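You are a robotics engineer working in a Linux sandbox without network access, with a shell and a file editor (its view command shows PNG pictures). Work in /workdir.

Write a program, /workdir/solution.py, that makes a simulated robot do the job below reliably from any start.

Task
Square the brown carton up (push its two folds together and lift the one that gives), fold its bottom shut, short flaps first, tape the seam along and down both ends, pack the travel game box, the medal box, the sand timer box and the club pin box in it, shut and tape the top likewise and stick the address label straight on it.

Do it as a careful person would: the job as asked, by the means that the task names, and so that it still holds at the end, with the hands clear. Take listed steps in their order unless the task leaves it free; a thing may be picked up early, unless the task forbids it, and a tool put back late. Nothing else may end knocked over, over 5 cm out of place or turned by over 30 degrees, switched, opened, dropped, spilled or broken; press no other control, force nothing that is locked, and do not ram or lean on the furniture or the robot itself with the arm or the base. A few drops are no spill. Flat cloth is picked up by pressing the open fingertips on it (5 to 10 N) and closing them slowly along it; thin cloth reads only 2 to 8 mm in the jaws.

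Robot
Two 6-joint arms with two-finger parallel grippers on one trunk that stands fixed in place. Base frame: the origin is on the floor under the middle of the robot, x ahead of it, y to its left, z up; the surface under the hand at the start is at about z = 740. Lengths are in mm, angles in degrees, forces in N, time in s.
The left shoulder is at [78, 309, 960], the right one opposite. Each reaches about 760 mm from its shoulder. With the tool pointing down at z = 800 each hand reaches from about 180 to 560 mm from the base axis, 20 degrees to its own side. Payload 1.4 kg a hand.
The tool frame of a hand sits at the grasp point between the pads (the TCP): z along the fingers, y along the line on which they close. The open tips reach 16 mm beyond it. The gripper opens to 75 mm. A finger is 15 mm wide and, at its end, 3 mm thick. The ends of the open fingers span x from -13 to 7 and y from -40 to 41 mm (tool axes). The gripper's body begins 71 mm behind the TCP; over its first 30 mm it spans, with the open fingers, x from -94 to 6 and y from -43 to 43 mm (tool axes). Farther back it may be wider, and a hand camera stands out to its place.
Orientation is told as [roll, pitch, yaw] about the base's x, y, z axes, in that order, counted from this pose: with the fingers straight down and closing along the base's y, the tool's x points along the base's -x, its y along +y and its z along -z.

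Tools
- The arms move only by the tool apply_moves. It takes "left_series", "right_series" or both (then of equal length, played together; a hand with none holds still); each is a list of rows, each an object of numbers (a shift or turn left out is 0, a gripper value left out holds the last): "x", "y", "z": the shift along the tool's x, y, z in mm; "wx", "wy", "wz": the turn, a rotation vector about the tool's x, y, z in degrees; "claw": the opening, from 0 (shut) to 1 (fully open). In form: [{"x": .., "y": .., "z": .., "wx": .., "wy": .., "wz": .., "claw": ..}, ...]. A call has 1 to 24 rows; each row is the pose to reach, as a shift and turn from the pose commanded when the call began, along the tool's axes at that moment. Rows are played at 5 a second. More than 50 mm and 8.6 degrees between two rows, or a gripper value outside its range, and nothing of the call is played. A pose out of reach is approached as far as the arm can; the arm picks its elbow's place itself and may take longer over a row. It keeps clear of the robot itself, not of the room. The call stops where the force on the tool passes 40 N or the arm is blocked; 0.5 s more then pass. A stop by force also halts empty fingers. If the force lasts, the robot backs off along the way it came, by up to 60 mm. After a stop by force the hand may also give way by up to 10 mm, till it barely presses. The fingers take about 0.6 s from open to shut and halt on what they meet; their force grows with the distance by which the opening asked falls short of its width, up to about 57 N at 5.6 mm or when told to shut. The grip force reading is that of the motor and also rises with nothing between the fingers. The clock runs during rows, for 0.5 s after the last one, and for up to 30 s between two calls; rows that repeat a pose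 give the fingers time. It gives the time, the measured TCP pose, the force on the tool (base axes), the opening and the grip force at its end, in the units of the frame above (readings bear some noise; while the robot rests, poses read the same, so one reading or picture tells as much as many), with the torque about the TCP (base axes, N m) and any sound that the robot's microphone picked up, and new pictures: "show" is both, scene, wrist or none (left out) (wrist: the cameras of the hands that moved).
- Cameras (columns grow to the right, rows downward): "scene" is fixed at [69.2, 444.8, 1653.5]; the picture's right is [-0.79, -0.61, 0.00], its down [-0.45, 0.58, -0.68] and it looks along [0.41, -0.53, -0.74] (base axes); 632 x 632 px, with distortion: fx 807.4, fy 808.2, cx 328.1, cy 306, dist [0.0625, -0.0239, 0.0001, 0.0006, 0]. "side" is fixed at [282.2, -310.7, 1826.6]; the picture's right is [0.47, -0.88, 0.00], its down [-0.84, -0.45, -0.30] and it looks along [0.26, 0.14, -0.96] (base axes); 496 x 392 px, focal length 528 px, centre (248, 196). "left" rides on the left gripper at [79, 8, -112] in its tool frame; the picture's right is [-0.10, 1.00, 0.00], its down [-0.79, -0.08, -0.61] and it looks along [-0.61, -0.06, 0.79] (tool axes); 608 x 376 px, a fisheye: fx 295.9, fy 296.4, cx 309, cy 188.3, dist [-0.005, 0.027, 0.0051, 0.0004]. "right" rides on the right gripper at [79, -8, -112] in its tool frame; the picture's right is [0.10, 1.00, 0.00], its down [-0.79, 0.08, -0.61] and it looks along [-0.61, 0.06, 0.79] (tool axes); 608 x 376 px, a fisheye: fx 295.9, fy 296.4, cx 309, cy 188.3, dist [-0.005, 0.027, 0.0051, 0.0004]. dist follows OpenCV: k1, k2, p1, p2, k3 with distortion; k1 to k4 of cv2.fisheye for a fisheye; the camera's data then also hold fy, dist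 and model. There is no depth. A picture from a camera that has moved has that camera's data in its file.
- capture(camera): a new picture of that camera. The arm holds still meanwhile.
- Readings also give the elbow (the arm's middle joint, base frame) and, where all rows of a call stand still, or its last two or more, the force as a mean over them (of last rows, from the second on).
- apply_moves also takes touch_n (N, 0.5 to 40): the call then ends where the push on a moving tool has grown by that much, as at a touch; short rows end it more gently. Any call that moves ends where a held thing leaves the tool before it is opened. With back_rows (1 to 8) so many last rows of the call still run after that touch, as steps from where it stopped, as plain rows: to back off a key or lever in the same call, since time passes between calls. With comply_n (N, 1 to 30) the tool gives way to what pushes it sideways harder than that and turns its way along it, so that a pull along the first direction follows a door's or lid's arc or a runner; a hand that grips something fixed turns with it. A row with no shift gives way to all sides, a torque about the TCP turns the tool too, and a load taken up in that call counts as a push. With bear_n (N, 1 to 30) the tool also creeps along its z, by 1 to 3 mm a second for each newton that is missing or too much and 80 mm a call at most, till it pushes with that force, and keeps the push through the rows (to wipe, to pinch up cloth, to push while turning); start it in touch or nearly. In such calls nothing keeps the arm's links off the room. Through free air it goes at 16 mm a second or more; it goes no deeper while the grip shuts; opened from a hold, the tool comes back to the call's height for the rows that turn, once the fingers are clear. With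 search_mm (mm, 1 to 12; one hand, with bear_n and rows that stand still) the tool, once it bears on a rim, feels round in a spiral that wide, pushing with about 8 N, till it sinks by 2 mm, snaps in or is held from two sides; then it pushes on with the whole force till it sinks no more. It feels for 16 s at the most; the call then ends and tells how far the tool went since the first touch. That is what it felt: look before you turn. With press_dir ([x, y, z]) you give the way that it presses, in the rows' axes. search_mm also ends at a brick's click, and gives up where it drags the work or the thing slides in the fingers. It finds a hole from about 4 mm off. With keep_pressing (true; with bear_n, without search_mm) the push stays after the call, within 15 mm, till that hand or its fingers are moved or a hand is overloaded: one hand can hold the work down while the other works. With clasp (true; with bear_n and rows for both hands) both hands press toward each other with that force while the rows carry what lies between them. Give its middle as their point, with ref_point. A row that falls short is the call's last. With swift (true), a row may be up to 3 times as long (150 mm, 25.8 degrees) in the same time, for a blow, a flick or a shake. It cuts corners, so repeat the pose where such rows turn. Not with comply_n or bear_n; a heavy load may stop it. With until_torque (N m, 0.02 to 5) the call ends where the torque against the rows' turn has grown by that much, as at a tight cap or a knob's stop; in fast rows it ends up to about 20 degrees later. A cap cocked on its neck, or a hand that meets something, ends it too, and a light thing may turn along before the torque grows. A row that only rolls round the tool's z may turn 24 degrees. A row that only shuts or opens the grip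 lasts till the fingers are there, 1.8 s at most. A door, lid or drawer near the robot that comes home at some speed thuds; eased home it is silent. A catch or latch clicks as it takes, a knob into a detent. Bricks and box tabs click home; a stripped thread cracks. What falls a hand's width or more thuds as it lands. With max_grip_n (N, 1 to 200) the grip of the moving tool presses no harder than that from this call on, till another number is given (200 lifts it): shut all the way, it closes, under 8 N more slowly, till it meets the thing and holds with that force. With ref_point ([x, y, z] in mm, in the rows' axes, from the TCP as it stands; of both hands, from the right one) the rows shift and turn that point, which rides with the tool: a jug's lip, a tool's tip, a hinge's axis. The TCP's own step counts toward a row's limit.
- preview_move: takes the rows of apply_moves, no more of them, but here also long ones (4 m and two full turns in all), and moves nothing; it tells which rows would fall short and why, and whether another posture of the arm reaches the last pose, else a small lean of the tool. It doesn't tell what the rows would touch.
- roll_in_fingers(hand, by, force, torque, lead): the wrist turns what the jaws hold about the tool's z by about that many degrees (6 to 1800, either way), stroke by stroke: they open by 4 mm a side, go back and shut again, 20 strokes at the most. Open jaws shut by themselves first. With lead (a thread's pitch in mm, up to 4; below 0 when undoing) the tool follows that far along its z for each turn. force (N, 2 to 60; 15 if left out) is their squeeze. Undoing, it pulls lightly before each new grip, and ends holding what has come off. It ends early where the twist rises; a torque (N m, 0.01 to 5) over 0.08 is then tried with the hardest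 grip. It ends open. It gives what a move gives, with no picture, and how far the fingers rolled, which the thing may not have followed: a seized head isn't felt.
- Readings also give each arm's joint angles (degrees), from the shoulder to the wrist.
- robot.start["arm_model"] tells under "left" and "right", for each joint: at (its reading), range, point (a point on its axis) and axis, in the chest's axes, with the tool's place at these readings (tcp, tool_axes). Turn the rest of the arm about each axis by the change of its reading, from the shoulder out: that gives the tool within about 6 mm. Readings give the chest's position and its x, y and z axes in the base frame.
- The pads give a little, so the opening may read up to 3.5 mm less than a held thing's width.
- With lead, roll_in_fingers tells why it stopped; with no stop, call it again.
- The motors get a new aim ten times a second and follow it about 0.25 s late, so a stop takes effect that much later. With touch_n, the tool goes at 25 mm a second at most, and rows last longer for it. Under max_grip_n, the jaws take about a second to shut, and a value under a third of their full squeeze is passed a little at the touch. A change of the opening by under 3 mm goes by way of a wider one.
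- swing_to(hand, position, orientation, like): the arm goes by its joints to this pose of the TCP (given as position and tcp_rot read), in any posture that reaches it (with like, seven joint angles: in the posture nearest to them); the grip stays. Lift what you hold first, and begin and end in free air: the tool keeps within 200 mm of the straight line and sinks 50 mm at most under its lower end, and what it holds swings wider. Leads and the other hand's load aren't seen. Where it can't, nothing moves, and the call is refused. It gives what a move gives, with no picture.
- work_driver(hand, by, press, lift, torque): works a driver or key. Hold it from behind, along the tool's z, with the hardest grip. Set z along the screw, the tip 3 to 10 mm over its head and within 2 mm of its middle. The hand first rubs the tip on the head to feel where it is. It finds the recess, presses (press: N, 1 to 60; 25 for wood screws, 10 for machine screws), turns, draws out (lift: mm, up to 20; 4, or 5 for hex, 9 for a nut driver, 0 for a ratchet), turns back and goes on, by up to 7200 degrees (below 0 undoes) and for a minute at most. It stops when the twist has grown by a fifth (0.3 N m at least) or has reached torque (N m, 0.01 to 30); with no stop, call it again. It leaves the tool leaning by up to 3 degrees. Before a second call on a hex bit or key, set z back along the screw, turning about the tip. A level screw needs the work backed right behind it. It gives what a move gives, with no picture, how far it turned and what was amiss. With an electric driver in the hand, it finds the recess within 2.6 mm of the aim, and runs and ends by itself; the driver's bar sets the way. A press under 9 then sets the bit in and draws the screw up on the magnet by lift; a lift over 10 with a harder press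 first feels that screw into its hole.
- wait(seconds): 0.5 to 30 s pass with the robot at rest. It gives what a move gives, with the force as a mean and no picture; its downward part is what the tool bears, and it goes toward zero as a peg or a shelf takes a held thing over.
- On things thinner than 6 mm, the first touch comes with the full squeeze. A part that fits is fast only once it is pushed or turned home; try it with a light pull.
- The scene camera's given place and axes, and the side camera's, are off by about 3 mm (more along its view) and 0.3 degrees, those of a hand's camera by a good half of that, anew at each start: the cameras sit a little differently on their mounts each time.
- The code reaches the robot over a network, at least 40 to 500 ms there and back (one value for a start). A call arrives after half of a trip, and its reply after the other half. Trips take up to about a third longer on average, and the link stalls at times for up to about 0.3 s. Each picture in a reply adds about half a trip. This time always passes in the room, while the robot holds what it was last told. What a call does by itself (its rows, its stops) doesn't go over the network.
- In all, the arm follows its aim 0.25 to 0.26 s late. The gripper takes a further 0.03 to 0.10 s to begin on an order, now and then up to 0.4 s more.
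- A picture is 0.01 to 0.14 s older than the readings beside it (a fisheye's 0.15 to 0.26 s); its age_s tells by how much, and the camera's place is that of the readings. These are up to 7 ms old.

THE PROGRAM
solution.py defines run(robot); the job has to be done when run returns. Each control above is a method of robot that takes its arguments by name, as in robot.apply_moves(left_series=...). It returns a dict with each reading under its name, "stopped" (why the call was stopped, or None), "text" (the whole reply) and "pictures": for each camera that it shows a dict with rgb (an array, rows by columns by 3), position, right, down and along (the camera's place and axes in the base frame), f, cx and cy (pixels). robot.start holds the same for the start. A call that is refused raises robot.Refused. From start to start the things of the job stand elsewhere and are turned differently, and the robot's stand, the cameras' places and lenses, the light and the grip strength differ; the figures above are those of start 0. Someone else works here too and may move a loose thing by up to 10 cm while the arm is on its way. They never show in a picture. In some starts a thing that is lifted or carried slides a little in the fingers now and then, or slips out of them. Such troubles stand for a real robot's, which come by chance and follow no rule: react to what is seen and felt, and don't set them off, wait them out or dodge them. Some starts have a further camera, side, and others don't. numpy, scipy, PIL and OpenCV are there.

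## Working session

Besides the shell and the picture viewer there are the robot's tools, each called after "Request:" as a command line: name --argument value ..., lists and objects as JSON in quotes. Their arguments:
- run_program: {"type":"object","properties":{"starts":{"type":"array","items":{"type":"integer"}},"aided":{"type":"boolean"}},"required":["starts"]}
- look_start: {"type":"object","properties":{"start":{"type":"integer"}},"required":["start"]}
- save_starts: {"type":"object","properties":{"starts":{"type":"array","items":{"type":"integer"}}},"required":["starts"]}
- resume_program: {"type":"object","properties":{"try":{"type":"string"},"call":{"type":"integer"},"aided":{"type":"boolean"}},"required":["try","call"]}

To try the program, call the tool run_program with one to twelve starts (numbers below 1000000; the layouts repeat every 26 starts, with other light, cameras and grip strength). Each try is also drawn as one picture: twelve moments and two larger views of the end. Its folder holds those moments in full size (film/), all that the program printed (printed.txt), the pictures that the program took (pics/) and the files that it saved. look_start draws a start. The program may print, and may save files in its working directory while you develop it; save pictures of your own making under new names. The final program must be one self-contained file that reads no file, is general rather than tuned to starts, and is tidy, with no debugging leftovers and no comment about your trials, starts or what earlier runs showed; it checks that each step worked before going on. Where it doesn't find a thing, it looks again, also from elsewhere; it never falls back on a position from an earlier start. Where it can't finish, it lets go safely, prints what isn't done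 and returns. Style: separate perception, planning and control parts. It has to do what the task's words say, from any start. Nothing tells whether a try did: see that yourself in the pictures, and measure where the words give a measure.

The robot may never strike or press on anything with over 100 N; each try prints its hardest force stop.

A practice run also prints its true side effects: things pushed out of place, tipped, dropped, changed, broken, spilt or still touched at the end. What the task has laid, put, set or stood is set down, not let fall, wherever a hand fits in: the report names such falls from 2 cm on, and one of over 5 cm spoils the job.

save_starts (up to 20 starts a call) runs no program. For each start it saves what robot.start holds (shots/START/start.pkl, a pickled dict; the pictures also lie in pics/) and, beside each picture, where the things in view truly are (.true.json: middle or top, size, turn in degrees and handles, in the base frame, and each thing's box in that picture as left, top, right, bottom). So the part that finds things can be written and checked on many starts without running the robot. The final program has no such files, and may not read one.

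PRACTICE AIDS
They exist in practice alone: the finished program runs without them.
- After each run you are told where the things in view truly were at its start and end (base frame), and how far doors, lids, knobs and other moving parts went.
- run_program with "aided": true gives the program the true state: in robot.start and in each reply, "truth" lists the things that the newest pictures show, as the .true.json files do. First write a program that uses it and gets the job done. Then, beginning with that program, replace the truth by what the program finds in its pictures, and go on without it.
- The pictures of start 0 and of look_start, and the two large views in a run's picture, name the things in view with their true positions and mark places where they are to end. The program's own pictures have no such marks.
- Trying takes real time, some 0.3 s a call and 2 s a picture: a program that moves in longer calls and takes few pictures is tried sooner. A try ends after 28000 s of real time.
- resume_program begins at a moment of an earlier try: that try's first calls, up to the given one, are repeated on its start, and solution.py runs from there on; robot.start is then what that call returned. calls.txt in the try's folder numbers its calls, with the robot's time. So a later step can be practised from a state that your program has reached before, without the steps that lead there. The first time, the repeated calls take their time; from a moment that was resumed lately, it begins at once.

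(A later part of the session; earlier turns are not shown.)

```bash
cd /workdir; cat p/x_job.py p/z_dev.py
```

```text
# =============================================================================
# THE JOB: looking, picking and placing
# =============================================================================
# Joint angles from which the hands' cameras see the table from many sides. The first of each is its rest.
SURVEY = {
    "left": np.array([[8, -31, 126, 65, 80, -25], [-24, -39, 147, 69, 35, 62], [34, 51, 57, 43, 50, 74],
                      [42, -2, 134, 10, 113, -39], [45, -36, 145, 41, 103, 64]], float),
    "right": np.array([[7, -28, 125, 59, 88, 19], [-4, -22, 131, 42, 55, -25], [-1, -26, 130, 54, 57, 47],
                       [-1, 33, 79, 55, 108, -1], [80, -16, 141, 54, 142, -83]], float)}
UNSEEN = [TRUNK, Box(pose([0, 0, TABLE]), vec(2000, 2000, 100)), Box(pose([1150, 0, TABLE]), vec(500, 2000, 300))]
CARTON, GUN, LABEL = "carton", "tape gun", "address label"
Held = namedtuple("Held", "name grasp width")


class Workplace:
    """Keeps track of the things on the table and in the hands."""

    def __init__(self, robot):
        self.calibration = Calibration()
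        self.arms = Arms(robot, self.calibration)
        self.table = None
        self.things, self.packed, self.held = {}, {}, {}
        self.doubts = {}                                        # for a thing: other states that it may be in

    @property
    def carton(self):
        return self.things[CARTON]

    def screens(self, *without):
        """The boxes of what stands on the table."""
        without += tuple(held.name for held in self.held.values())
        return [box for name, thing in self.things.items() if name not in without for box in thing.obstacles()]

    def boxes(self, *without):
        return [TRUNK, TABLE_TOP] + self.table.walls + self.screens(*without)

    def survey(self):
        """Look at the table from many sides, learn the arms' and cameras' errors, and find everything."""
        def visit(hand, q):
            self.arms.travel(hand, Aim(Posture(hand, q).tool), UNSEEN, opening=0)

        for hand in HANDS:
            visit(hand, SURVEY[hand][0])
        views = self.arms.look("scene", "side", *HANDS)
        for hand in HANDS:
            for q in SURVEY[hand][1:]:
                visit(hand, q)
                views += self.arms.look(hand)
            visit(hand, SURVEY[hand][0])
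        things = {CARTON: calibrate(views)}
        if things[CARTON] is None:
            raise Trouble("the carton is not to be seen")
        things.update({GUN: find_gun(views), LABEL: find_label(views)})
        screens = [box for thing in things.values() if thing for box in thing.obstacles()]
        things.update({name: find_item(name, views, screens) for name in Item.SIZES})
        #D for name, thing in things.items(): log(name, thing and (thing.centre, round(thing.yaw, 1)))
        for name, thing in things.items():
            if thing is None:
                raise Trouble(f"the {name} is not to be seen")
        self.things = dict(zip(things, learn_from(list(things.values()), [thing.SPREAD for thing in things.values()], views)))
        self.table = find_table(views, self.screens())
        #D log("edge", self.table.edge, "walls", [int(w.T[0, 3] - 155) for w in self.table.walls], self.calibration.of("left")[:12], self.calibration.of("right")[:12])

    def watch(self, target, hands=HANDS, aside=30.0, span=330.0):
        """Take hands to where their cameras see a place."""
        for hand in hands:
            way = mix(level(heading(target - ARM_BASE[hand]) - SIDE[hand] * aside), -Z, 50)
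            aim = viewpoint(hand, target, way, span, self.arms.joints(hand), self.boxes(), self.arms.balls(OTHER[hand]))
            self.arms.travel(hand, aim, self.boxes(), FULL_OPENING)

    def withdraw(self, hand):
        """Take a hand back to its own side."""
        self.arms.travel(hand, Aim(Posture(hand, PARKED).tool), self.boxes())

    def observe(self, name, loose=None, cameras=("scene", *HANDS)):
        """Find a thing anew, and tell how far it is from where it was expected."""
        known, views, screens = self.things[name], self.arms.look(*cameras), self.screens(name)
        found = locate([known, *self.doubts.get(name, [])], views, screens, loose)
        #D log("   truth", truth_of(name))
        if found is None:
            raise Trouble(f"the {name} is not where it was")
        if not any(self.arms.aim[hand].force.any() for hand in HANDS):
            found, = learn_from([found], [{**found.SPREAD, **dict.fromkeys(loose or (), 5.0)}], views, screens)
            #D log(f"   learnt {found.centre} {found.yaw:.1f} {support(found, views, screens)[0]:.2f}", [round(found.angles[k]) for k in loose or ()])
        self.things[name], self.doubts[name] = found, []
        return distance(found.T, known.T) + 2 * abs(wrap(found.yaw - known.yaw))

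    def place_hands(self, aims, openings):
        """Take hands to their aims, each when the other is out of its way."""
        def blocked(hand):
            arm = whole_arm(hand, joint_angles(hand, aims[hand].T), self.arms.shape(hand, openings[hand]))
            return room_to_balls(arm, self.arms.balls(OTHER[hand])) < (15 if len(aims) > 1 else 50)

        order = sorted(aims, key=blocked)
        if blocked(order[0]) and not self.arms.aim[OTHER[order[0]]].force.any():
            self.withdraw(OTHER[order[0]])
        for hand in order:
            self.arms.travel(hand, aims[hand], self.boxes(), openings[hand])

    def approach(self, name, aims, openings, loose=None, cameras=None):
        """Take hands to their aims near a thing, and make sure that it is still there."""
        self.place_hands(aims, openings)
        if self.observe(name, loose, ("scene", *(cameras or aims))) > 25:
            raise Trouble(f"the {name} has moved")

    def pick(self, name, hand, grasp, width):
        arms = self.arms
        self.approach(name, {hand: Aim(shifted(self.things[name].T @ grasp, 50 * Z))}, {hand: min(FULL_OPENING, width + 26)})
        aim = Aim(self.things[name].T @ grasp)
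        arms.settle({hand: aim.off(36 * Z)})
        arms.move({hand: aim}, step=12, rest=1)
        #D log("   pick miss", arms.miss(hand))
        if arms.miss(hand)[2] < -7:
            raise Trouble(f"the fingers do not get round the {name}")
        arms.grip(hand, 0, 200 if name == GUN else 30)
        #D log("   width", arms.opening(hand), width)
        if not -6 < arms.opening(hand) - width < 4:
            arms.grip(hand, width + 26)
            raise Trouble(f"the {name} is not between the fingers")
        self.hold(hand, Held(name, grasp, width))
        arms.move({hand: aim.off(50 * Z)}, step=15)

    def hold(self, hand, held):
        thing, into_tool = self.things[held.name], inv(held.grasp)
        self.held[hand] = held
        self.arms.load[hand] = Load(placed(into_tool, body(thing)), thing.WEIGHT, apply(into_tool, thing.MASS_CENTRE))

    def check_grasp(self, hand):
        """See how the held thing sits in the fingers now."""
        arms, held = self.arms, self.held[hand]
        if arms.opening(hand) < held.width - 8:
            raise Trouble(f"the {held.name} has slipped out")
        thing = self.things[held.name].changed(T=arms.tool(hand) @ inv(held.grasp))
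        thing = locate_held(thing, arms.tool(hand), arms.look(hand, bare=True))
        #D log("   truth", truth_of(held.name), "seen", thing and (thing.centre, inv(held.grasp) @ inv(thing.T) @ arms.tool(hand) @ vec(0, 0, 0, 1), rotation_vector(inv(held.grasp) @ inv(thing.T) @ arms.tool(hand))))
        if thing:
            self.hold(hand, held._replace(grasp=inv(thing.T) @ arms.tool(hand)))

    def put(self, hand, path, spare=20.0, into=None):
        """Take the held thing down a path of poses, let it go, and go back the same way. The path may lead into a thing."""
        arms, name = self.arms, self.held[hand].name
        above = {hand: Aim(path[0] @ self.held[hand].grasp)}
        if into:
            path = inv(self.things[into].T) @ path
            self.approach(into, above, {hand: None}, cameras=HANDS)
            path = self.things[into].T @ path
        else:
            self.place_hands(above, {hand: None})
        self.check_grasp(hand)
        aims = [Aim(T @ self.held[hand].grasp) for T in path]
        arms.settle({hand: aims[0]})
        for aim in aims[1:-1]:
            arms.servo({hand: aim}, step=15)
        arms.move({hand: aims[-1].pressing(-(1.5 + arms.load[hand].weight) * Z)}, step=10, rest=1)
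        #D log("   put miss", arms.miss(hand))
        self.things[name] = self.things[name].changed(T=path[-1])
        arms.load[hand] = Load()
        arms.move({hand: aims[-1]})
        arms.grip(hand, self.held.pop(hand).width + spare)
        arms.move({hand: aims[-2::-1]}, step=15)

    def shift(self, name, transfer):
        self.pick(name, transfer.hand, transfer.grasp, transfer.width)
        self.put(transfer.hand, transfer.path)
        self.observe(name, cameras=("scene", transfer.hand))

    def put_back(self, hand):
        """Put the held thing down where it was taken."""
        T = self.things[self.held[hand].name].T
        self.put(hand, np.array([shifted(T, 45 * Z), T]))

    def clear(self, zones):
        """Take the items out of some zones."""
        for name in Item.SIZES:
            item = self.things.get(name)
            if item and room_to_boxes(placed(item.T, body(item)), zones) < 0:
                self.shift(name, parking(item, self.table, self.boxes(name), zones))




# ---- DEV ----
import builtins, pickle, glob, os, time, traceback
np.set_printoptions(precision=1, suppress=True, linewidth=200)
_LOG = open("log.txt", "a")
def log(*a): builtins.print(f"[{Spy.n}]", *a, file=_LOG, flush=True)
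class Spy:
    n = 0; truth = {}; fresh = []; now = 0
    def __init__(self, robot): self.robot, self.start, self.Refused = robot, robot.start, robot.Refused
    def __getattr__(self, name):
        def call(**k):
            r = getattr(self.robot, name)(**k); Spy.n += 1; Spy.now = r.get("time", Spy.now)
            for t in r.get("truth") or []: Spy.truth[t["name"]] = t; Spy.fresh.append(t["name"])
            extra = [l for l in r["text"].split("\n") if l and not l.startswith(("stops so", "time", "left_", "right_", "chest", "left joints", "right joints", "taken"))]
            if extra and name != "capture": log("TEXT", extra)
            return r
        return call
_look = Arms.look
def truth_of(name):
    T = Spy.truth; f = lambda t: f"{t['centre']} {t.get('yaw')}"
    if name == "carton":
        walls = [T[k]["centre"] for k in ("brown carton", "brown carton back wall") if k in T]
        now = {"".join(w[0] if w != "back" else "k" for w in k.split()[2:]): round(t["now"]) for k, t in T.items() if "now" in t and "carton" in k}
        return f"{np.mean(walls, 0) if len(walls) == 2 else walls} {T.get('brown carton', {}).get('yaw')} " + " ".join(f"{k}{v}" for k, v in sorted(now.items()))
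    return [f(t) for k, t in T.items() if k == name]
def _spy_look(self, *cameras, **k):
    Spy.truth = {}
    n = Spy.n; views = _look(self, *cameras, **k)
    with open("views.pkl", "ab") as f:
        for i, v in enumerate(views):
            pickle.dump(dict(n=n + i + 1, first=n + 1, camera=v.camera, joints=v.joints, shapes=v.shapes, errors=(self.calibration.errors.copy(), self.calibration.firmness.astype(np.float32)), truth=dict(Spy.truth)), f)
    return views
Arms.look = _spy_look
_travel = Arms.travel
def _spy_travel(self, hand, *a, **k):
    _travel(self, hand, *a, **k)
    if VERBOSE > 1 or norm(self.miss(hand)) > 7: log("travel", hand, "miss", self.miss(hand), f"{angle_between(self.aim[hand].T, self.tool(hand)):.1f}")
Arms.travel = _spy_travel
def _pack(o):
    if isinstance(o, (Thing, Calibration)): return ("@obj", type(o).__name__, _pack(o.__dict__))
    if isinstance(o, tuple) and hasattr(o, "_fields"): return ("@nt", type(o).__name__, _pack(list(o)))
    if isinstance(o, dict): return {k: _pack(v) for k, v in o.items() if k != "pictures"}
    if isinstance(o, (list, tuple)): return type(o)(_pack(v) for v in o)
    return o
def _unpack(o):
    if isinstance(o, tuple) and o and isinstance(o[0], str) and o[0] == "@obj":
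        t = object.__new__(globals()[o[1]]); t.__dict__.update(_unpack(o[2])); return t
    if isinstance(o, tuple) and o and isinstance(o[0], str) and o[0] == "@nt": return globals()[o[1]](*_unpack(o[2]))
    if isinstance(o, dict): return {k: _unpack(v) for k, v in o.items()}
    if isinstance(o, (list, tuple)): return type(o)(_unpack(v) for v in o)
    return o
def run(robot):
    spy = Spy(robot); job = Job(spy); first = 0; saved = {}
    if RESUME:
        saved = pickle.load(open(glob.glob(f"/workdir/runs/{RESUME[0]}*")[0] + "/steps.pkl", "rb"))
        saved = {k: v for k, v in saved.items() if k <= RESUME[1]}
        first, state, arms = _unpack(saved[RESUME[1]]); Spy.n = RESUME[1]
        job.__dict__.update(state); job.arms.__dict__.update(arms); job.arms.calibration = job.calibration
    for i, (name, step) in list(enumerate(job.steps()))[first:STOP]:
        t0 = time.process_time(); log("==", i, name, f"t={Spy.now:.0f}")
        try: job.attempt(step) if hasattr(job, "attempt") else step()
        except Exception:
            log("FAILED", traceback.format_exc()[-900:]); builtins.print("FAILED", name); return
        saved[Spy.n] = _pack((i + 1, {k: v for k, v in job.__dict__.items() if k != "arms"}, {k: v for k, v in job.arms.__dict__.items() if k not in ("robot", "calibration")}))
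        pickle.dump(saved, open("steps.pkl", "wb")); log(f"   done, cpu {time.process_time() - t0:.0f}")
    builtins.print("all done", Spy.n, Spy.now)
```

```bash
cd /workdir; cat p/y_steps.py
```

```text
# =============================================================================
# THE JOB: its steps
# =============================================================================
OPEN_FLAPS, ANY_FLAP = range(-20, 21, 5), range(-20, 146, 5)


def flaps(walls, values):
    return {(wall, UPPER): values for wall in walls}


class Job(Workplace):
    def __init__(self, robot):
        super().__init__(robot)
        self.place = self.gun_home = None
        self.rolls = self.seams = 0

    def flap(self, wall):
        return self.carton.angles[wall, UPPER]

    def lay_out(self):
        """Choose where to work, clear that part of the table, and bring the flat carton to where it can be squared."""
        fixed = self.boxes(CARTON, *Item.SIZES)
        self.place = work_place(self.carton, self.things[LABEL], self.table, fixed)
        for _ in range(4):
            flat = squaring_place(self.carton, self.place, self.table, fixed)
            #D log("place", self.place.centre, round(self.place.yaw), "flat", flat.centre, round(flat.yaw))
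            self.clear(squaring_zones(self.carton, flat, self.place) + [work_zone(self.place)])
            if distance(flat.T, self.carton.T) + abs(flat.yaw - self.carton.yaw) < 0.1:
                return
            self.slide(flat)
        raise Trouble("the flat carton does not get to its place")

    def slide(self, goal):
        arms, plan = self.arms, Slide(self.carton, goal, self.boxes(CARTON))
        self.approach(CARTON, {hand: plan.aim(hand, self.carton).off(40 * Z) for hand in HANDS}, dict.fromkeys(HANDS, 0))
        start = self.carton
        arms.move({hand: [plan.aim(hand, start).off(3 * Z), plan.aim(hand, start)] for hand in HANDS}, step=12, rest=1)
        self.things[CARTON], self.doubts[CARTON] = goal, [start]
        count = math.ceil((distance(start.T, goal.T) + 1.5 * abs(goal.yaw - start.yaw)) / 25)
        for k in range(count + 1):
            here, there = between(start, goal, min(k, count - 1) / count), between(start, goal, min(k + 1, count) / count)
            arms.servo({hand: plan.aim(hand, there, here) for hand in HANDS}, firm=False)
        arms.move({hand: [plan.aim(hand, goal).off(up * Z) for up in (0, 40)] for hand in HANDS}, step=12)
        self.observe(CARTON)

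    def square(self):
        """Push the folds together, lift the one that gives, and bend the walls past square so that they stay."""
        if self.carton.angles["skew"] < 10:
            self.lay_out()
        arms, plan = self.arms, Squaring(self.carton, self.boxes(CARTON))
        skew = self.carton.angles["skew"]
        outward = {hand: -SIDE[hand] * self.carton.T[:3, 0] for hand in HANDS}
        self.approach(CARTON, {hand: plan.aim(hand, self.carton, skew).off(14 * outward[hand] + 40 * Z) for hand in HANDS},
                      dict.fromkeys(HANDS, 0))
        carton = self.carton

        def aims(skew, share=1.0, back=0.0):
            planned = {hand: plan.aim(hand, carton, skew, share) for hand in HANDS}
            return {hand: aim._replace(T=shifted(aim.T, back * outward[hand])) for hand, aim in planned.items()}

        beside = aims(skew, 0, 12)
        arms.settle({hand: aim.off(8 * Z) for hand, aim in beside.items()})
        if skew < 10:
            arms.move({hand: touch(apply(aim.T, TIP) * [1, 1, 0] + TABLE * Z, aim.T[:3, :3], -Z, 3) for hand, aim in beside.items()},
                      step=6, rest=2)
            #D log("   rise", [round(arms.point(hand)[2] - TABLE, 1) for hand in HANDS])
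            arms.feel(HANDS, TABLE)
        arms.move({hand: aim.off(0 * Z) for hand, aim in aims(skew, 0, 10).items()}, step=6)
        arms.move(aims(skew, 0.25), step=4)
        self.doubts[CARTON] = [carton.skewed(60)]
        for group in ((2,), (5, 8), (12, 20), (30, 40, 50), (60, 70, 80, 90), (plan.BACKED,)):
            series = [aims(angle) for angle in group if angle >= skew]
            if series:
                arms.move({hand: [both[hand] for both in series] for hand in HANDS}, step=8)
                #D log("   square", group, *[(arms.miss(h), arms.push(h)) for h in HANDS])
        arms.move({"left": [arms.aim["left"].off(0 * Z), arms.aim["left"].off(70 * outward["left"] + 60 * Z)]}, step=15)
        arms.move({"right": [aims(angle)["right"] for angle in range(plan.BACKED + 5, plan.OVER + 1, 5)]}, step=10)
        #D log("   over", arms.miss("right"), arms.push("right")); arms.look("scene"); log("   ", truth_of(CARTON))
        arms.wait(55)
        arms.move({"right": [aims(angle, 0.5)["right"] for angle in range(plan.OVER, 90, -5)]}, step=10)
        arms.move({"right": [arms.aim["right"].off(shift) for shift in (12 * outward["right"] + 2 * Z, 30 * outward["right"] + 35 * Z)]}, step=6)
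        self.things[CARTON], self.doubts[CARTON] = carton.skewed(88), [carton]
        self.watch(self.carton.centre)
        self.observe(CARTON, {"skew": range(64, 113, 6)})
        if self.carton.angles["skew"] < 80:
            raise Trouble("the carton does not stay square")

    def carry(self, roll):
        """Clasp the carton and set it down at the work place, after a quarter turn if asked."""
        arms, plan = self.arms, Clasping(self.carton, self.place, roll, self.boxes(CARTON))
        self.approach(CARTON, {hand: plan.aim(hand, self.carton, back=30) for hand in HANDS}, {"left": plan.OPENING, "right": 0})
        start, path = self.carton, rolling(self.carton, self.place, roll)
        arms.settle({hand: plan.aim(hand, start, back=12) for hand in HANDS})
        arms.move({hand: [plan.aim(hand, start, back=2), plan.aim(hand, start, 1)] for hand in HANDS}, step=5, rest=1)
        #D log("   clasp", *[(arms.miss(h), arms.push(h)) for h in HANDS])
        end = (start.rolled() if roll else start).at(*self.place.centre[:2], self.place.yaw)
        self.things[CARTON], self.doubts[CARTON] = end, [start, start.at(*end.centre[:2], end.yaw)]
        for k in range(1, len(path) - 1, 2):
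            arms.servo({hand: [plan.aim(hand, place, 1) for place in path[max(k - 1, 1):k + 1]] for hand in HANDS}, 15, 0.5, firm=False)
            #D log("   roll", k, *[(arms.miss(h), arms.push(h)) for h in HANDS]); k % 4 == 1 and (arms.look("scene"), log("      ", path[k].centre, truth_of(CARTON)))
        arms.move({hand: plan.aim(hand, path[-1], 1)._replace(T=shifted(plan.aim(hand, path[-1]).T, -4 * Z)) for hand in HANDS}, step=8, rest=1)
        #D log("   down", *[(arms.miss(h), arms.push(h)) for h in HANDS])
        arms.move({hand: [plan.aim(hand, path[-1], back=back) for back in (0, 30)] for hand in HANDS}, step=8)
        self.watch(self.carton.centre)
        self.observe(CARTON, {} if self.seams else {"skew": range(72, 109, 6)})
        self.rolls += self.carton.lying != start.lying

    def turn(self, rolls):
        """Roll the carton on until it has made this many quarter turns, and have it at the work place."""
        for _ in range(3):
            if self.rolls < rolls:
                self.carry(90)
        if self.rolls < rolls:
            raise Trouble("the carton does not turn over")
        self.centre()

    def centre(self):
        if norm((self.carton.centre - self.place.centre)[:2]) + 2.5 * abs(wrap(self.carton.yaw - self.place.yaw)) > 45:
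            self.clear([work_zone(self.place)])
            self.carry(0)

    def fold(self, walls):
        """Fold two opposite flaps so far that they stay well inward."""
        if min(map(self.flap, walls)) > 35:
            return
        self.centre()
        arms, plan = self.arms, Folding(self.carton, walls, self.boxes(CARTON))
        pushers = [hand for hand in (OTHER[plan.fork], plan.fork) if self.flap(plan.wall[hand]) <= 35]
        self.approach(CARTON, plan.aims(pushers[0], self.carton, 0, back=25), plan.opening, flaps(walls, ANY_FLAP))
        for pusher in pushers:
            self.push_flap(plan, pusher)
        arms.move({hand: arms.aim[hand].off(-15 * self.carton.flap_point(wall, 0, 0)[2] + 25 * Z) for hand, wall in plan.wall.items()}, 15)
        self.watch(lid_point(self.carton, 0, 0))
        self.observe(CARTON, flaps(walls, ANY_FLAP))
        if min(map(self.flap, walls)) <= 35:
            raise Trouble("a flap does not stay folded")

    def push_flap(self, plan, pusher):
        arms, carton, wall = self.arms, self.carton, plan.wall[pusher]
        start = self.flap(wall)
        arms.bias.update(dict.fromkeys(HANDS, 0 * Z))
        arms.servo(plan.aims(pusher, carton, min(start, 0), back=18), step=15)
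        arms.servo(plan.aims(pusher, carton, start, back=4))
        arms.servo(plan.aims(pusher, carton, start + 3, 0.5))
        angle = start + 8
        for _ in range(22):
            misses = arms.servo(plan.aims(pusher, carton, angle, min(1, 0.5 + (angle - start) / 30)))
            #D log("   fold", round(angle), *[(misses[h], arms.push(h)) for h in HANDS])
            if angle >= plan.last:
                break
            if misses[pusher] @ carton.flap_point(wall, angle, 0)[2] < 6:
                angle = min(plan.last, angle + (7 if angle < 20 else 11))
        arms.wait(10)
        #D arms.look("scene"); log("      ", truth_of(CARTON))
        back = [plan.aims(pusher, carton, a) for a in np.arange(angle, 19, -10)] + [plan.aims(pusher, carton, 0, back=18)]
        arms.move({hand: [both[hand] for both in back] for hand in HANDS}, step=15, rest=1)
        self.things[CARTON] = carton.folded([wall], 0.58 * angle)

    def crease(self, wall):
        """Pinch a short flap to its wall, so that it stays level."""
        arms, plan = self.arms, Creasing(self.carton, wall, self.boxes(CARTON))
        hand = plan.hand
        self.approach(CARTON, {hand: plan.aim(self.carton, plan.ABOVE, plan.WIDE, 8)}, {hand: plan.WIDE})
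        carton = self.carton
        arms.settle({hand: plan.aim(carton, plan.ABOVE - 10, plan.WIDE, 8)})
        for height, force in ((25, 3), (0, 5), (-20, 5), (-plan.DEPTH, 4)):
            arms.servo({hand: plan.aim(carton, height, plan.WIDE, 8 if height >= 0 else 4, force)}, 10, 0.5)
            #D log("   crease", height, arms.miss(hand), arms.push(hand))
        for opening, force in ((50, 3), (36, 2), (24, 1), (plan.NARROW, 0)):
            arms.move({hand: plan.aim(carton, -plan.DEPTH, opening, 3.5, force)}, rest=1, openings={hand: opening}, max_grip_n=25)
        #D log("   pinch", arms.miss(hand), arms.push(hand), arms.opening(hand)); arms.look("scene"); log("      ", truth_of(CARTON))
        arms.wait(12)
        arms.move({hand: plan.aim(carton, -plan.DEPTH, 40, 6)}, rest=1, openings={hand: 40}, max_grip_n=200)
        arms.move({hand: plan.aim(carton, plan.ABOVE, 40, 8)}, step=15)
        self.things[CARTON] = carton.folded([wall], 92)

    def fold_short_flaps(self):
        self.fold(SHORT)
        for wall in SHORT:
            if self.flap(wall) < 84:
                self.crease(wall)
        self.watch(lid_point(self.carton, 0, 0))
        self.observe(CARTON, flaps(SHORT, ANY_FLAP))
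        if min(map(self.flap, SHORT)) < 80:
            raise Trouble("a short flap does not stay down")

    def ready_gun(self):
        """Have the gun lie so that the right hand can take it for taping."""
        gun = self.things[GUN]
        self.gun_home = self.gun_home or gun
        if min(joint_margin(joint_angles("right", shifted(gun.T @ TAPING_GRASP, up * Z))) for up in (0, 50)) < 6:
            self.shift(GUN, turning_gun(gun, self.table, self.boxes(GUN), [work_zone(self.place)]))

    def tape(self):
        """Hold the long flaps down, and run the gun up one end, along the seam and down the other end."""
        arms = self.arms
        self.centre()
        self.ready_gun()
        plan = Holding(self.carton, self.boxes(CARTON))
        self.watch(lid_point(self.carton, 0, 0), ["right"])
        self.approach(CARTON, {"left": plan.across(self.carton, 70)}, {"left": FULL_OPENING}, cameras=HANDS)
        carton = self.carton
        arms.settle({"left": plan.across(carton, 62)})
        for up, force in ((45, 1), (30, 4), (15, 6), (0, 8), (0, 13)):
            arms.servo({"left": plan.across(carton, up, force)}, gain=0.5, firm=False)
        #D log("   hold", arms.miss("left"), arms.push("left"))
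        self.doubts[CARTON], self.things[CARTON] = [carton], carton.folded(WALLS, 90)
        self.observe(CARTON, flaps(LONG, range(60, 101, 4)))
        if min(map(self.flap, LONG)) < 78:
            raise Trouble("the long flaps do not go down")
        carton = self.things[CARTON] = self.carton.folded(WALLS, 90)
        self.pick(GUN, "right", TAPING_GRASP, Gun.HANDLE_WIDTH)
        self.check_grasp("right")
        self.lay_tape(plan, carton)
        self.seams += 1
        self.put_back("right")

    def lay_tape(self, plan, carton):
        arms = self.arms

        def roller(*place):
            return roller_aim(carton, self.held["right"].grasp, *place)

        def stroke(*places, **options):
            arms.sounds = ""
            arms.servo({"right": [roller(*place) for place in places]}, 6, 0.6, firm=False, spin=4, **options)
            #D log("   tape", places[-1], arms.miss("right"), arms.push("right"), arms.miss("left"))
            return arms.sounds

        beside = [(20, 12, 0), (100, 12, 0), (100, 12, 30), (100, 12, 52), (132, 12, 52), (126, -60, 52), (130, -60, 35)]
        gun_arm = whole_arm("right", joint_angles("right", np.array([roller(*place).T for place in beside])), arms.shape("right"))
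        plan.plan_aside(carton, self.boxes(CARTON), np.vstack(gun_arm))
        arms.travel("right", roller(-170, -55, 0), self.boxes())
        self.check_grasp("right")
        arms.settle({"right": roller(-145, -55, 0)})
        stroke((-130, -55, 0), (-126, -55, 0, (5, 0)), rest=2)
        heard = stroke((-126, -30, 0, (5, 1))) + stroke((-126, -8, 0, (4, 1)), (-126, 5, 0, (0, 1)), (-124, 24, 0, (0, 1)), rest=1)
        if "rip" not in heard:
            raise Trouble("the tape does not take on the carton's end")
        stroke((-100, 24, 0, (1, 0)), (-95, 12.5, 0, (1, 0)), (-95, 12.5, 0, (1, -6)), rest=1)
        for along in (-60, -20, 20):
            stroke((along, 12.5, 0, (1, -6)))
        held = arms.aim["left"]
        arms.move({"left": [held.off(0 * Z), held.off(30 * Z - 30 * carton.T[:3, 0])]}, step=10)
        arms.travel("left", plan.aside(carton, 25), self.boxes(), 0)
        for along in (60, 100):
            stroke((along, 12.5, 0, (1, -6)))
        arms.servo({"left": plan.aside(carton, 10)})
        arms.move({"left": [plan.aside(carton), plan.aside(carton, 0, 15)]}, step=8, rest=1)
        stroke((100, 12.5, 52, (0, -4)))
        stroke((102, 12.5, 52), (110, 16, 52), (132, 12, 52), (132, -15, 52), rest=1)
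        stroke((126, -15, 52), (126, -15, 52, (-5.5, 0)))
        heard, lean = "".join(stroke((126, up, 52, (-5.5, -1))) for up in (-30, -45, -62)), 50
        while "snap" not in heard:
            lean -= 5
            if lean < 10:
                raise Trouble("the tape does not cut")
            heard += stroke((126 + max(0, 37 - lean) * 0.35, -62, lean, (-5.5, 0)))
        arms.move({"right": [roller(140, -62, lean), roller(170, -55, lean), roller(170, 50, lean)]}, step=12)
        held = arms.aim["left"]
        arms.move({"left": [held.off(0 * Z), held.off(25 * Z), held.off(35 * Z + 50 * carton.T[:3, 1])]}, step=15)

    def pack(self, name):
        """Put an item in its slot, by way of other places on the table if no hand can do it at once."""
        self.centre()
        for _ in range(4):
            transfer, final = packing(self.things[name], self.carton, self.packed, self.table, self.boxes(name, CARTON))
            #D log("   packing", transfer.hand, final, round(transfer.cost), transfer.path[-1][:3, 3])
            if final:
                break
            self.shift(name, transfer)
        else:
            raise Trouble(f"no hand can take the {name} for packing")
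        self.pick(name, transfer.hand, transfer.grasp, transfer.width)
        self.put(transfer.hand, transfer.path, spare=8, into=CARTON)
        self.observe(name, cameras=("scene", "side", transfer.hand))
        if np.any(np.abs(apply(inv(self.carton.T), self.things[name].centre)[:2]) > [LENGTH / 2, WIDTH / 2]):
            raise Trouble(f"the {name} is not in the carton")
        self.packed[name] = self.things.pop(name)

    def return_gun(self):
        gun, home = self.things[GUN], self.gun_home
        if distance(gun.T, home.T) > 25 or angle_between(gun.T, home.T) > 15:
            self.shift(GUN, homing(gun, home, self.boxes(GUN)))

    def label(self):
        """Take the label from the feeder, lay it on the lid and dab it down."""
        self.centre()
        arms, plan = self.arms, Labelling(self.things[LABEL], self.carton, self.boxes(LABEL, CARTON))
        self.watch(self.things[LABEL].centre, ["right"])
        self.approach(LABEL, {"left": plan.take(self.things[LABEL].T, 45)}, {"left": plan.OPENING}, cameras=HANDS)
        T = self.things[LABEL].T
        arms.settle({"left": plan.take(T, 28)})
        arms.move({"left": plan.take(T)}, step=8, rest=2)
        arms.grip("left", 0)
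        arms.move({"left": [plan.take(shifted(T, up * Z), back) for up, back in ((20, 4), (45, 24), (75, 35))]}, step=6)
        #D arms.look("left", "right"); log(truth_of(LABEL))
        arms.load["left"] = Load(placed(inv(plan.take(T).T) @ T, body(self.things[LABEL]) + [0, 0, -8, 0]))
        self.approach(CARTON, {"right": plan.press(self.carton, 30, 0, 55), "left": plan.lay(self.carton, 70)}, dict.fromkeys(HANDS, 0))
        carton, arms.load["left"] = self.carton, Load()
        arms.settle({"left": plan.lay(carton, 48, -6), "right": plan.press(carton, 30, 0, 55)})
        arms.move({"left": [plan.lay(carton, 33, -6), plan.lay(carton, 8)]}, step=6, rest=1)
        self.dab(plan, carton, 30, 0, lift=False)
        arms.grip("left", 9)
        arms.move({"left": plan.lay(carton, 10, 35)}, step=5)
        arms.move({"left": plan.lay(carton, 60, 80)}, step=15)
        arms.move({"right": [plan.press(carton, 30, 0), plan.press(carton, 30, 0, 12)]}, step=8)
        for along, across in ((12, 0), (-12, 0), (-36, 0), (-36, 18), (-36, -18), (38, -18), (38, 18)):
            self.dab(plan, carton, along, across)
        self.watch(lid_point(carton, 0, 0), ["right"])
        #D arms.look("right", "scene"); log(truth_of(LABEL), plan.goal(carton)[:3, 3], carton.yaw)

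    def dab(self, plan, carton, along, across, lift=True):
        way = [(12, 0), (0, 0), (0, 5), (0, 5), (0, 5), (0, 0), (12, 0)]
        self.arms.move({"right": [plan.press(carton, along, across, *stage) for stage in way[:None if lift else 5]]}, step=10)

    def finish(self):
        for hand in HANDS:
            self.withdraw(hand)

    def steps(self):
        def shut(end):
            return [(f"fold the short flaps of the {end}", self.fold_short_flaps),
                    (f"fold the long flaps of the {end}", lambda: self.fold(LONG)), (f"tape the {end}", self.tape)]

        return [("find the things", self.survey), ("square the carton up", self.square),
                ("stand it bottom up", lambda: self.turn(1)), *shut("bottom"), ("turn it over", lambda: self.turn(3)),
                *[(f"pack the {name}", lambda name=name: self.pack(name)) for name in Item.SIZES], *shut("top"),
                ("put the tape gun back", self.return_gun), ("stick the label on", self.label), ("take the hands clear", self.finish)]
```

```bash
cd /workdir; cat L.sh; cat dry.py; cat pu.py | head -80; nproc; free -g
```

```text
#!/bin/bash
# L.sh [run-number] [grep -v pattern]: logs of all tries of a run
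n=${1:-$(ls /workdir/runs | tail -1 | cut -c1-3)}
for d in /workdir/runs/$(printf %03d $((10#$n)))_*; do echo "#### $(basename $d)"; grep -Ev "${2:-^$}" $d/log.txt | sed 's/array//g; s/  */ /g' | cut -c1-${W:-230} | tail -${N:-200}; done
exec(open('/workdir/t_plan.py').read().split("def one(")[0])
import traceback
def log(*a):
    if VERB: print(*a)
def truth_of(n): return ''
class Mock:
    Refused=KeyError
    def __init__(s): s.start=pickle.load(open('/workdir/shots/19/start.pkl','rb')); s.state={**s.start,'stopped':None,'text':'heard rip snap'}; s.n=0; s.t=0; s.pics=0
    def apply_moves(s,**k): s.n+=1; s.t+=.7+.2*len(k.get('left_series') or k['right_series']); return s.state
    def wait(s,seconds): s.n+=1; s.t+=seconds; return s.state
_play=Arms.play
def play(self,paths,openings=None,**o):
    _play(self,paths,openings,**o); st=self.robot.state
    for h in paths: st[h+'_joint angles']=np.insert(joint_angles(h,self.aim[h].T),2,0)
    for h,w in (openings or {}).items(): st[h+'_width']=max(w,self.robot.between.get(h,0) if w==0 else 0)
Arms.play=play
def look(self,*c,**k): self.robot.pics+=len(c); return []
Arms.look=look; Arms.feel=lambda *a:None
def observe(self,name,loose=None,cameras=('scene',*HANDS)): self.arms.look(*cameras); return 0
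Workplace.observe=observe; Workplace.check_grasp=lambda s,h:None
_pick=Workplace.pick
def pick(self,name,hand,grasp,width,*a,**k):
    self.arms.robot.between={hand:width}; _pick(self,name,hand,grasp,width,*a,**k); self.arms.robot.between={}
    OUT.append(f"{name[:2]}{hand[0].upper()}")
Workplace.pick=pick
_slide=Job.slide
def slide(self,goal): OUT.append('S'+P(self.carton.T)+P(goal.T)); _slide(self,goal)
Job.slide=slide
if os.path.exists('/workdir/dry_patch.py'): exec(open('/workdir/dry_patch.py').read())
def one(s):
    global OUT
    OUT=[f'{s:2d}']; t0=time.process_time(); r=Mock(); r.between={}; job=Job(r); th,job.table=layout(s)
    job.things={CARTON:th['carton'],GUN:th['gun'],LABEL:th['label'],**{n:th[n] for n in Item.SIZES}}
    for h in HANDS: job.arms.travel(h,Aim(Posture(h,SURVEY[h][0]).tool),UNSEEN,opening=0)
    for name,step in job.steps()[1:]:
        try: step()
        except Exception as e:
            tb=traceback.extract_tb(e.__traceback__)
            OUT.append(f'FAIL [{name}] {e!r} '+'>'.join(f"{f.name}" for f in tb[1:])+f":{tb[-1].lineno}"); break
    print(OUT[0],job.place and P(job.place.T),*OUT[1:],f'| {r.n} calls {r.pics} pics {r.t:.0f}s cpu {time.process_time()-t0:.0f}',flush=True); return job
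VERB=len(sys.argv)>2
if __name__=='__main__':
    for s in eval(sys.argv[1]): one(s)
import sys,os,json,glob,pickle,time
for _f in sorted(glob.glob('/workdir/p/[a-y]_*.py')): exec(compile(open(_f).read(),_f,'exec'))
np.set_printoptions(precision=1,suppress=True,linewidth=180)
def show(ims,cols=2,scale=1):
    ims=[cv2.resize(i,None,fx=scale,fy=scale,interpolation=cv2.INTER_AREA if scale<1 else cv2.INTER_CUBIC) for i in ims]
    rows=[ims[i:i+cols] for i in range(0,len(ims),cols)]
    rows=[np.hstack([np.pad(i,((0,max(j.shape[0] for j in r)-i.shape[0]),(0,0),(0,0))) for i in r]) for r in rows]
    W=max(r.shape[1] for r in rows)
    cv2.imwrite('/workdir/view/a.jpg',np.vstack([np.pad(r,((0,0),(0,W-r.shape[1]),(0,0))) for r in rows]),[cv2.IMWRITE_JPEG_QUALITY,90])
def overlay(v,things,zoom=1,mask=True,tag=''):
    im=cv2.resize(v.rgb[:,:,::-1].copy(),None,fx=zoom,fy=zoom,interpolation=cv2.INTER_CUBIC)
    if mask:
        cs,_=cv2.findContours(np.uint8(v.blind),cv2.RETR_LIST,cv2.CHAIN_APPROX_SIMPLE); cv2.drawContours(im,[(c*zoom).astype(np.int32) for c in cs],-1,(255,255,0),1)
    for t in things:
        if t is None: continue
        for u in (v.project(outline(t,v).points)+.5)*zoom-.5:
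            if np.abs(u).max()<3000: cv2.circle(im,(int(u[0]*8),int(u[1]*8)),7,(255,0,255),-1,cv2.LINE_AA,3)
    cv2.putText(im,str(tag),(4,16),0,.55,(0,0,255),2)
    return im
def start_views(s,cams=('scene','side','left','right')):
    S=pickle.load(open(f'/workdir/shots/{s}/start.pkl','rb')); cal=Calibration()
    J={h:np.delete(S[h+'_joint angles'],2) for h in HANDS}
    return [View(c,S['pictures'][c],J,{h:(75,np.zeros((0,4))) for h in HANDS},cal) for c in cams]
def start_truth(s):
    T={}
    for c in ('scene','side','left','right'): T.update({t['name']:t for t in json.load(open(f'/workdir/shots/{s%26}/pics/000_{c}.true.json'))['things']})
    return T
def true_place(T,n):
    if n not in T: return None
    t=T[n]; c=vec(*t['centre']); yaw=t['yaw']
    if n=='brown carton': c=c+75*level(yaw)
    if n=='address label': yaw+=90
    return c,yaw
def err(thing,T,n):
    if thing is None: return 'NONE'.ljust(12)
    p=true_place(T,n)
    if p is None: return '?'.ljust(12)
    d=thing.centre-p[0]; return f"{d[0]:3.0f},{d[1]:3.0f},{wrap(thing.yaw-p[1],180 if 'box' in n else 360):3.0f} "
def run_views(d,cal=None,fresh=False):
    d=glob.glob(f'/workdir/runs/{d}*')[0]; out=[]; f=open(d+'/views.pkl','rb'); metas=[]
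    while True:
        try: metas.append(pickle.load(f))
        except EOFError: break
    files=sorted(p for p in glob.glob(d+'/pics/*.png') if not os.path.basename(p).startswith('000'))
    files.sort(key=lambda p:int(os.path.basename(p).split('_')[0]))
    for m,p in zip(metas,files[-len(metas):] if len(files)>=len(metas) else files):
        assert p.endswith(m['camera']+'.png'),(p,m['camera']); m['file']=p
    return metas
def load_view(m,cal=None):
    if cal is None: cal=Calibration(); cal.errors,cal.firmness=m["errors"][0].copy(),m["errors"][1].astype(float); cal.accept()
    d=json.load(open(m['file'][:-4]+'.json')); d['rgb']=cv2.imread(m['file'])[:,:,::-1].copy()
    return View(m['camera'],d,m['joints'],m['shapes'],cal)
def cached44(s):
    o=pickle.load(open('/workdir/cache44.pkl','rb'))[s]; M=run_views(f'044_start{s}'); cal=Calibration(); cal.errors=o['err']; V=[load_view(m,cal) for m in M]
    for v,e in zip(V,o['own']): v.own_error=e; v.update()
    return V,Carton(0,0,0).changed(T=o['c']),Gun(o['g']),Label(o['l'])
def exec_dev():
    for _f in sorted(glob.glob('/workdir/p/[a-y]_*.py')): exec(compile(open(_f).read().replace('#D ',''),_f,'exec'),globals())

def meta(run,n): return [m for m in run_views(run) if m['n']==n][0]
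def pic(run,n): return cv2.imread(meta(run,n)['file'])
def views_at(run,n):
    M=run_views(run); first=[m for m in M if m['n']==n][0]['first']; M=[m for m in M if m['first']==first]
    v=load_view(M[0]); return [v]+[load_view(m,v.calibration) for m in M[1:]]
def state(run,n):
    src=open('/workdir/p/z_dev.py').read(); exec(src[src.index('def _unpack'):src.index('def run(')],globals())
    return _unpack(pickle.load(open(glob.glob(f'/workdir/runs/{run}*')[0]+'/steps.pkl','rb'))[n])[1]
2
               total        used        free      shared  buff/cache   available
Mem:               3           0           3           0           0           3
Swap:              0           0           0
```

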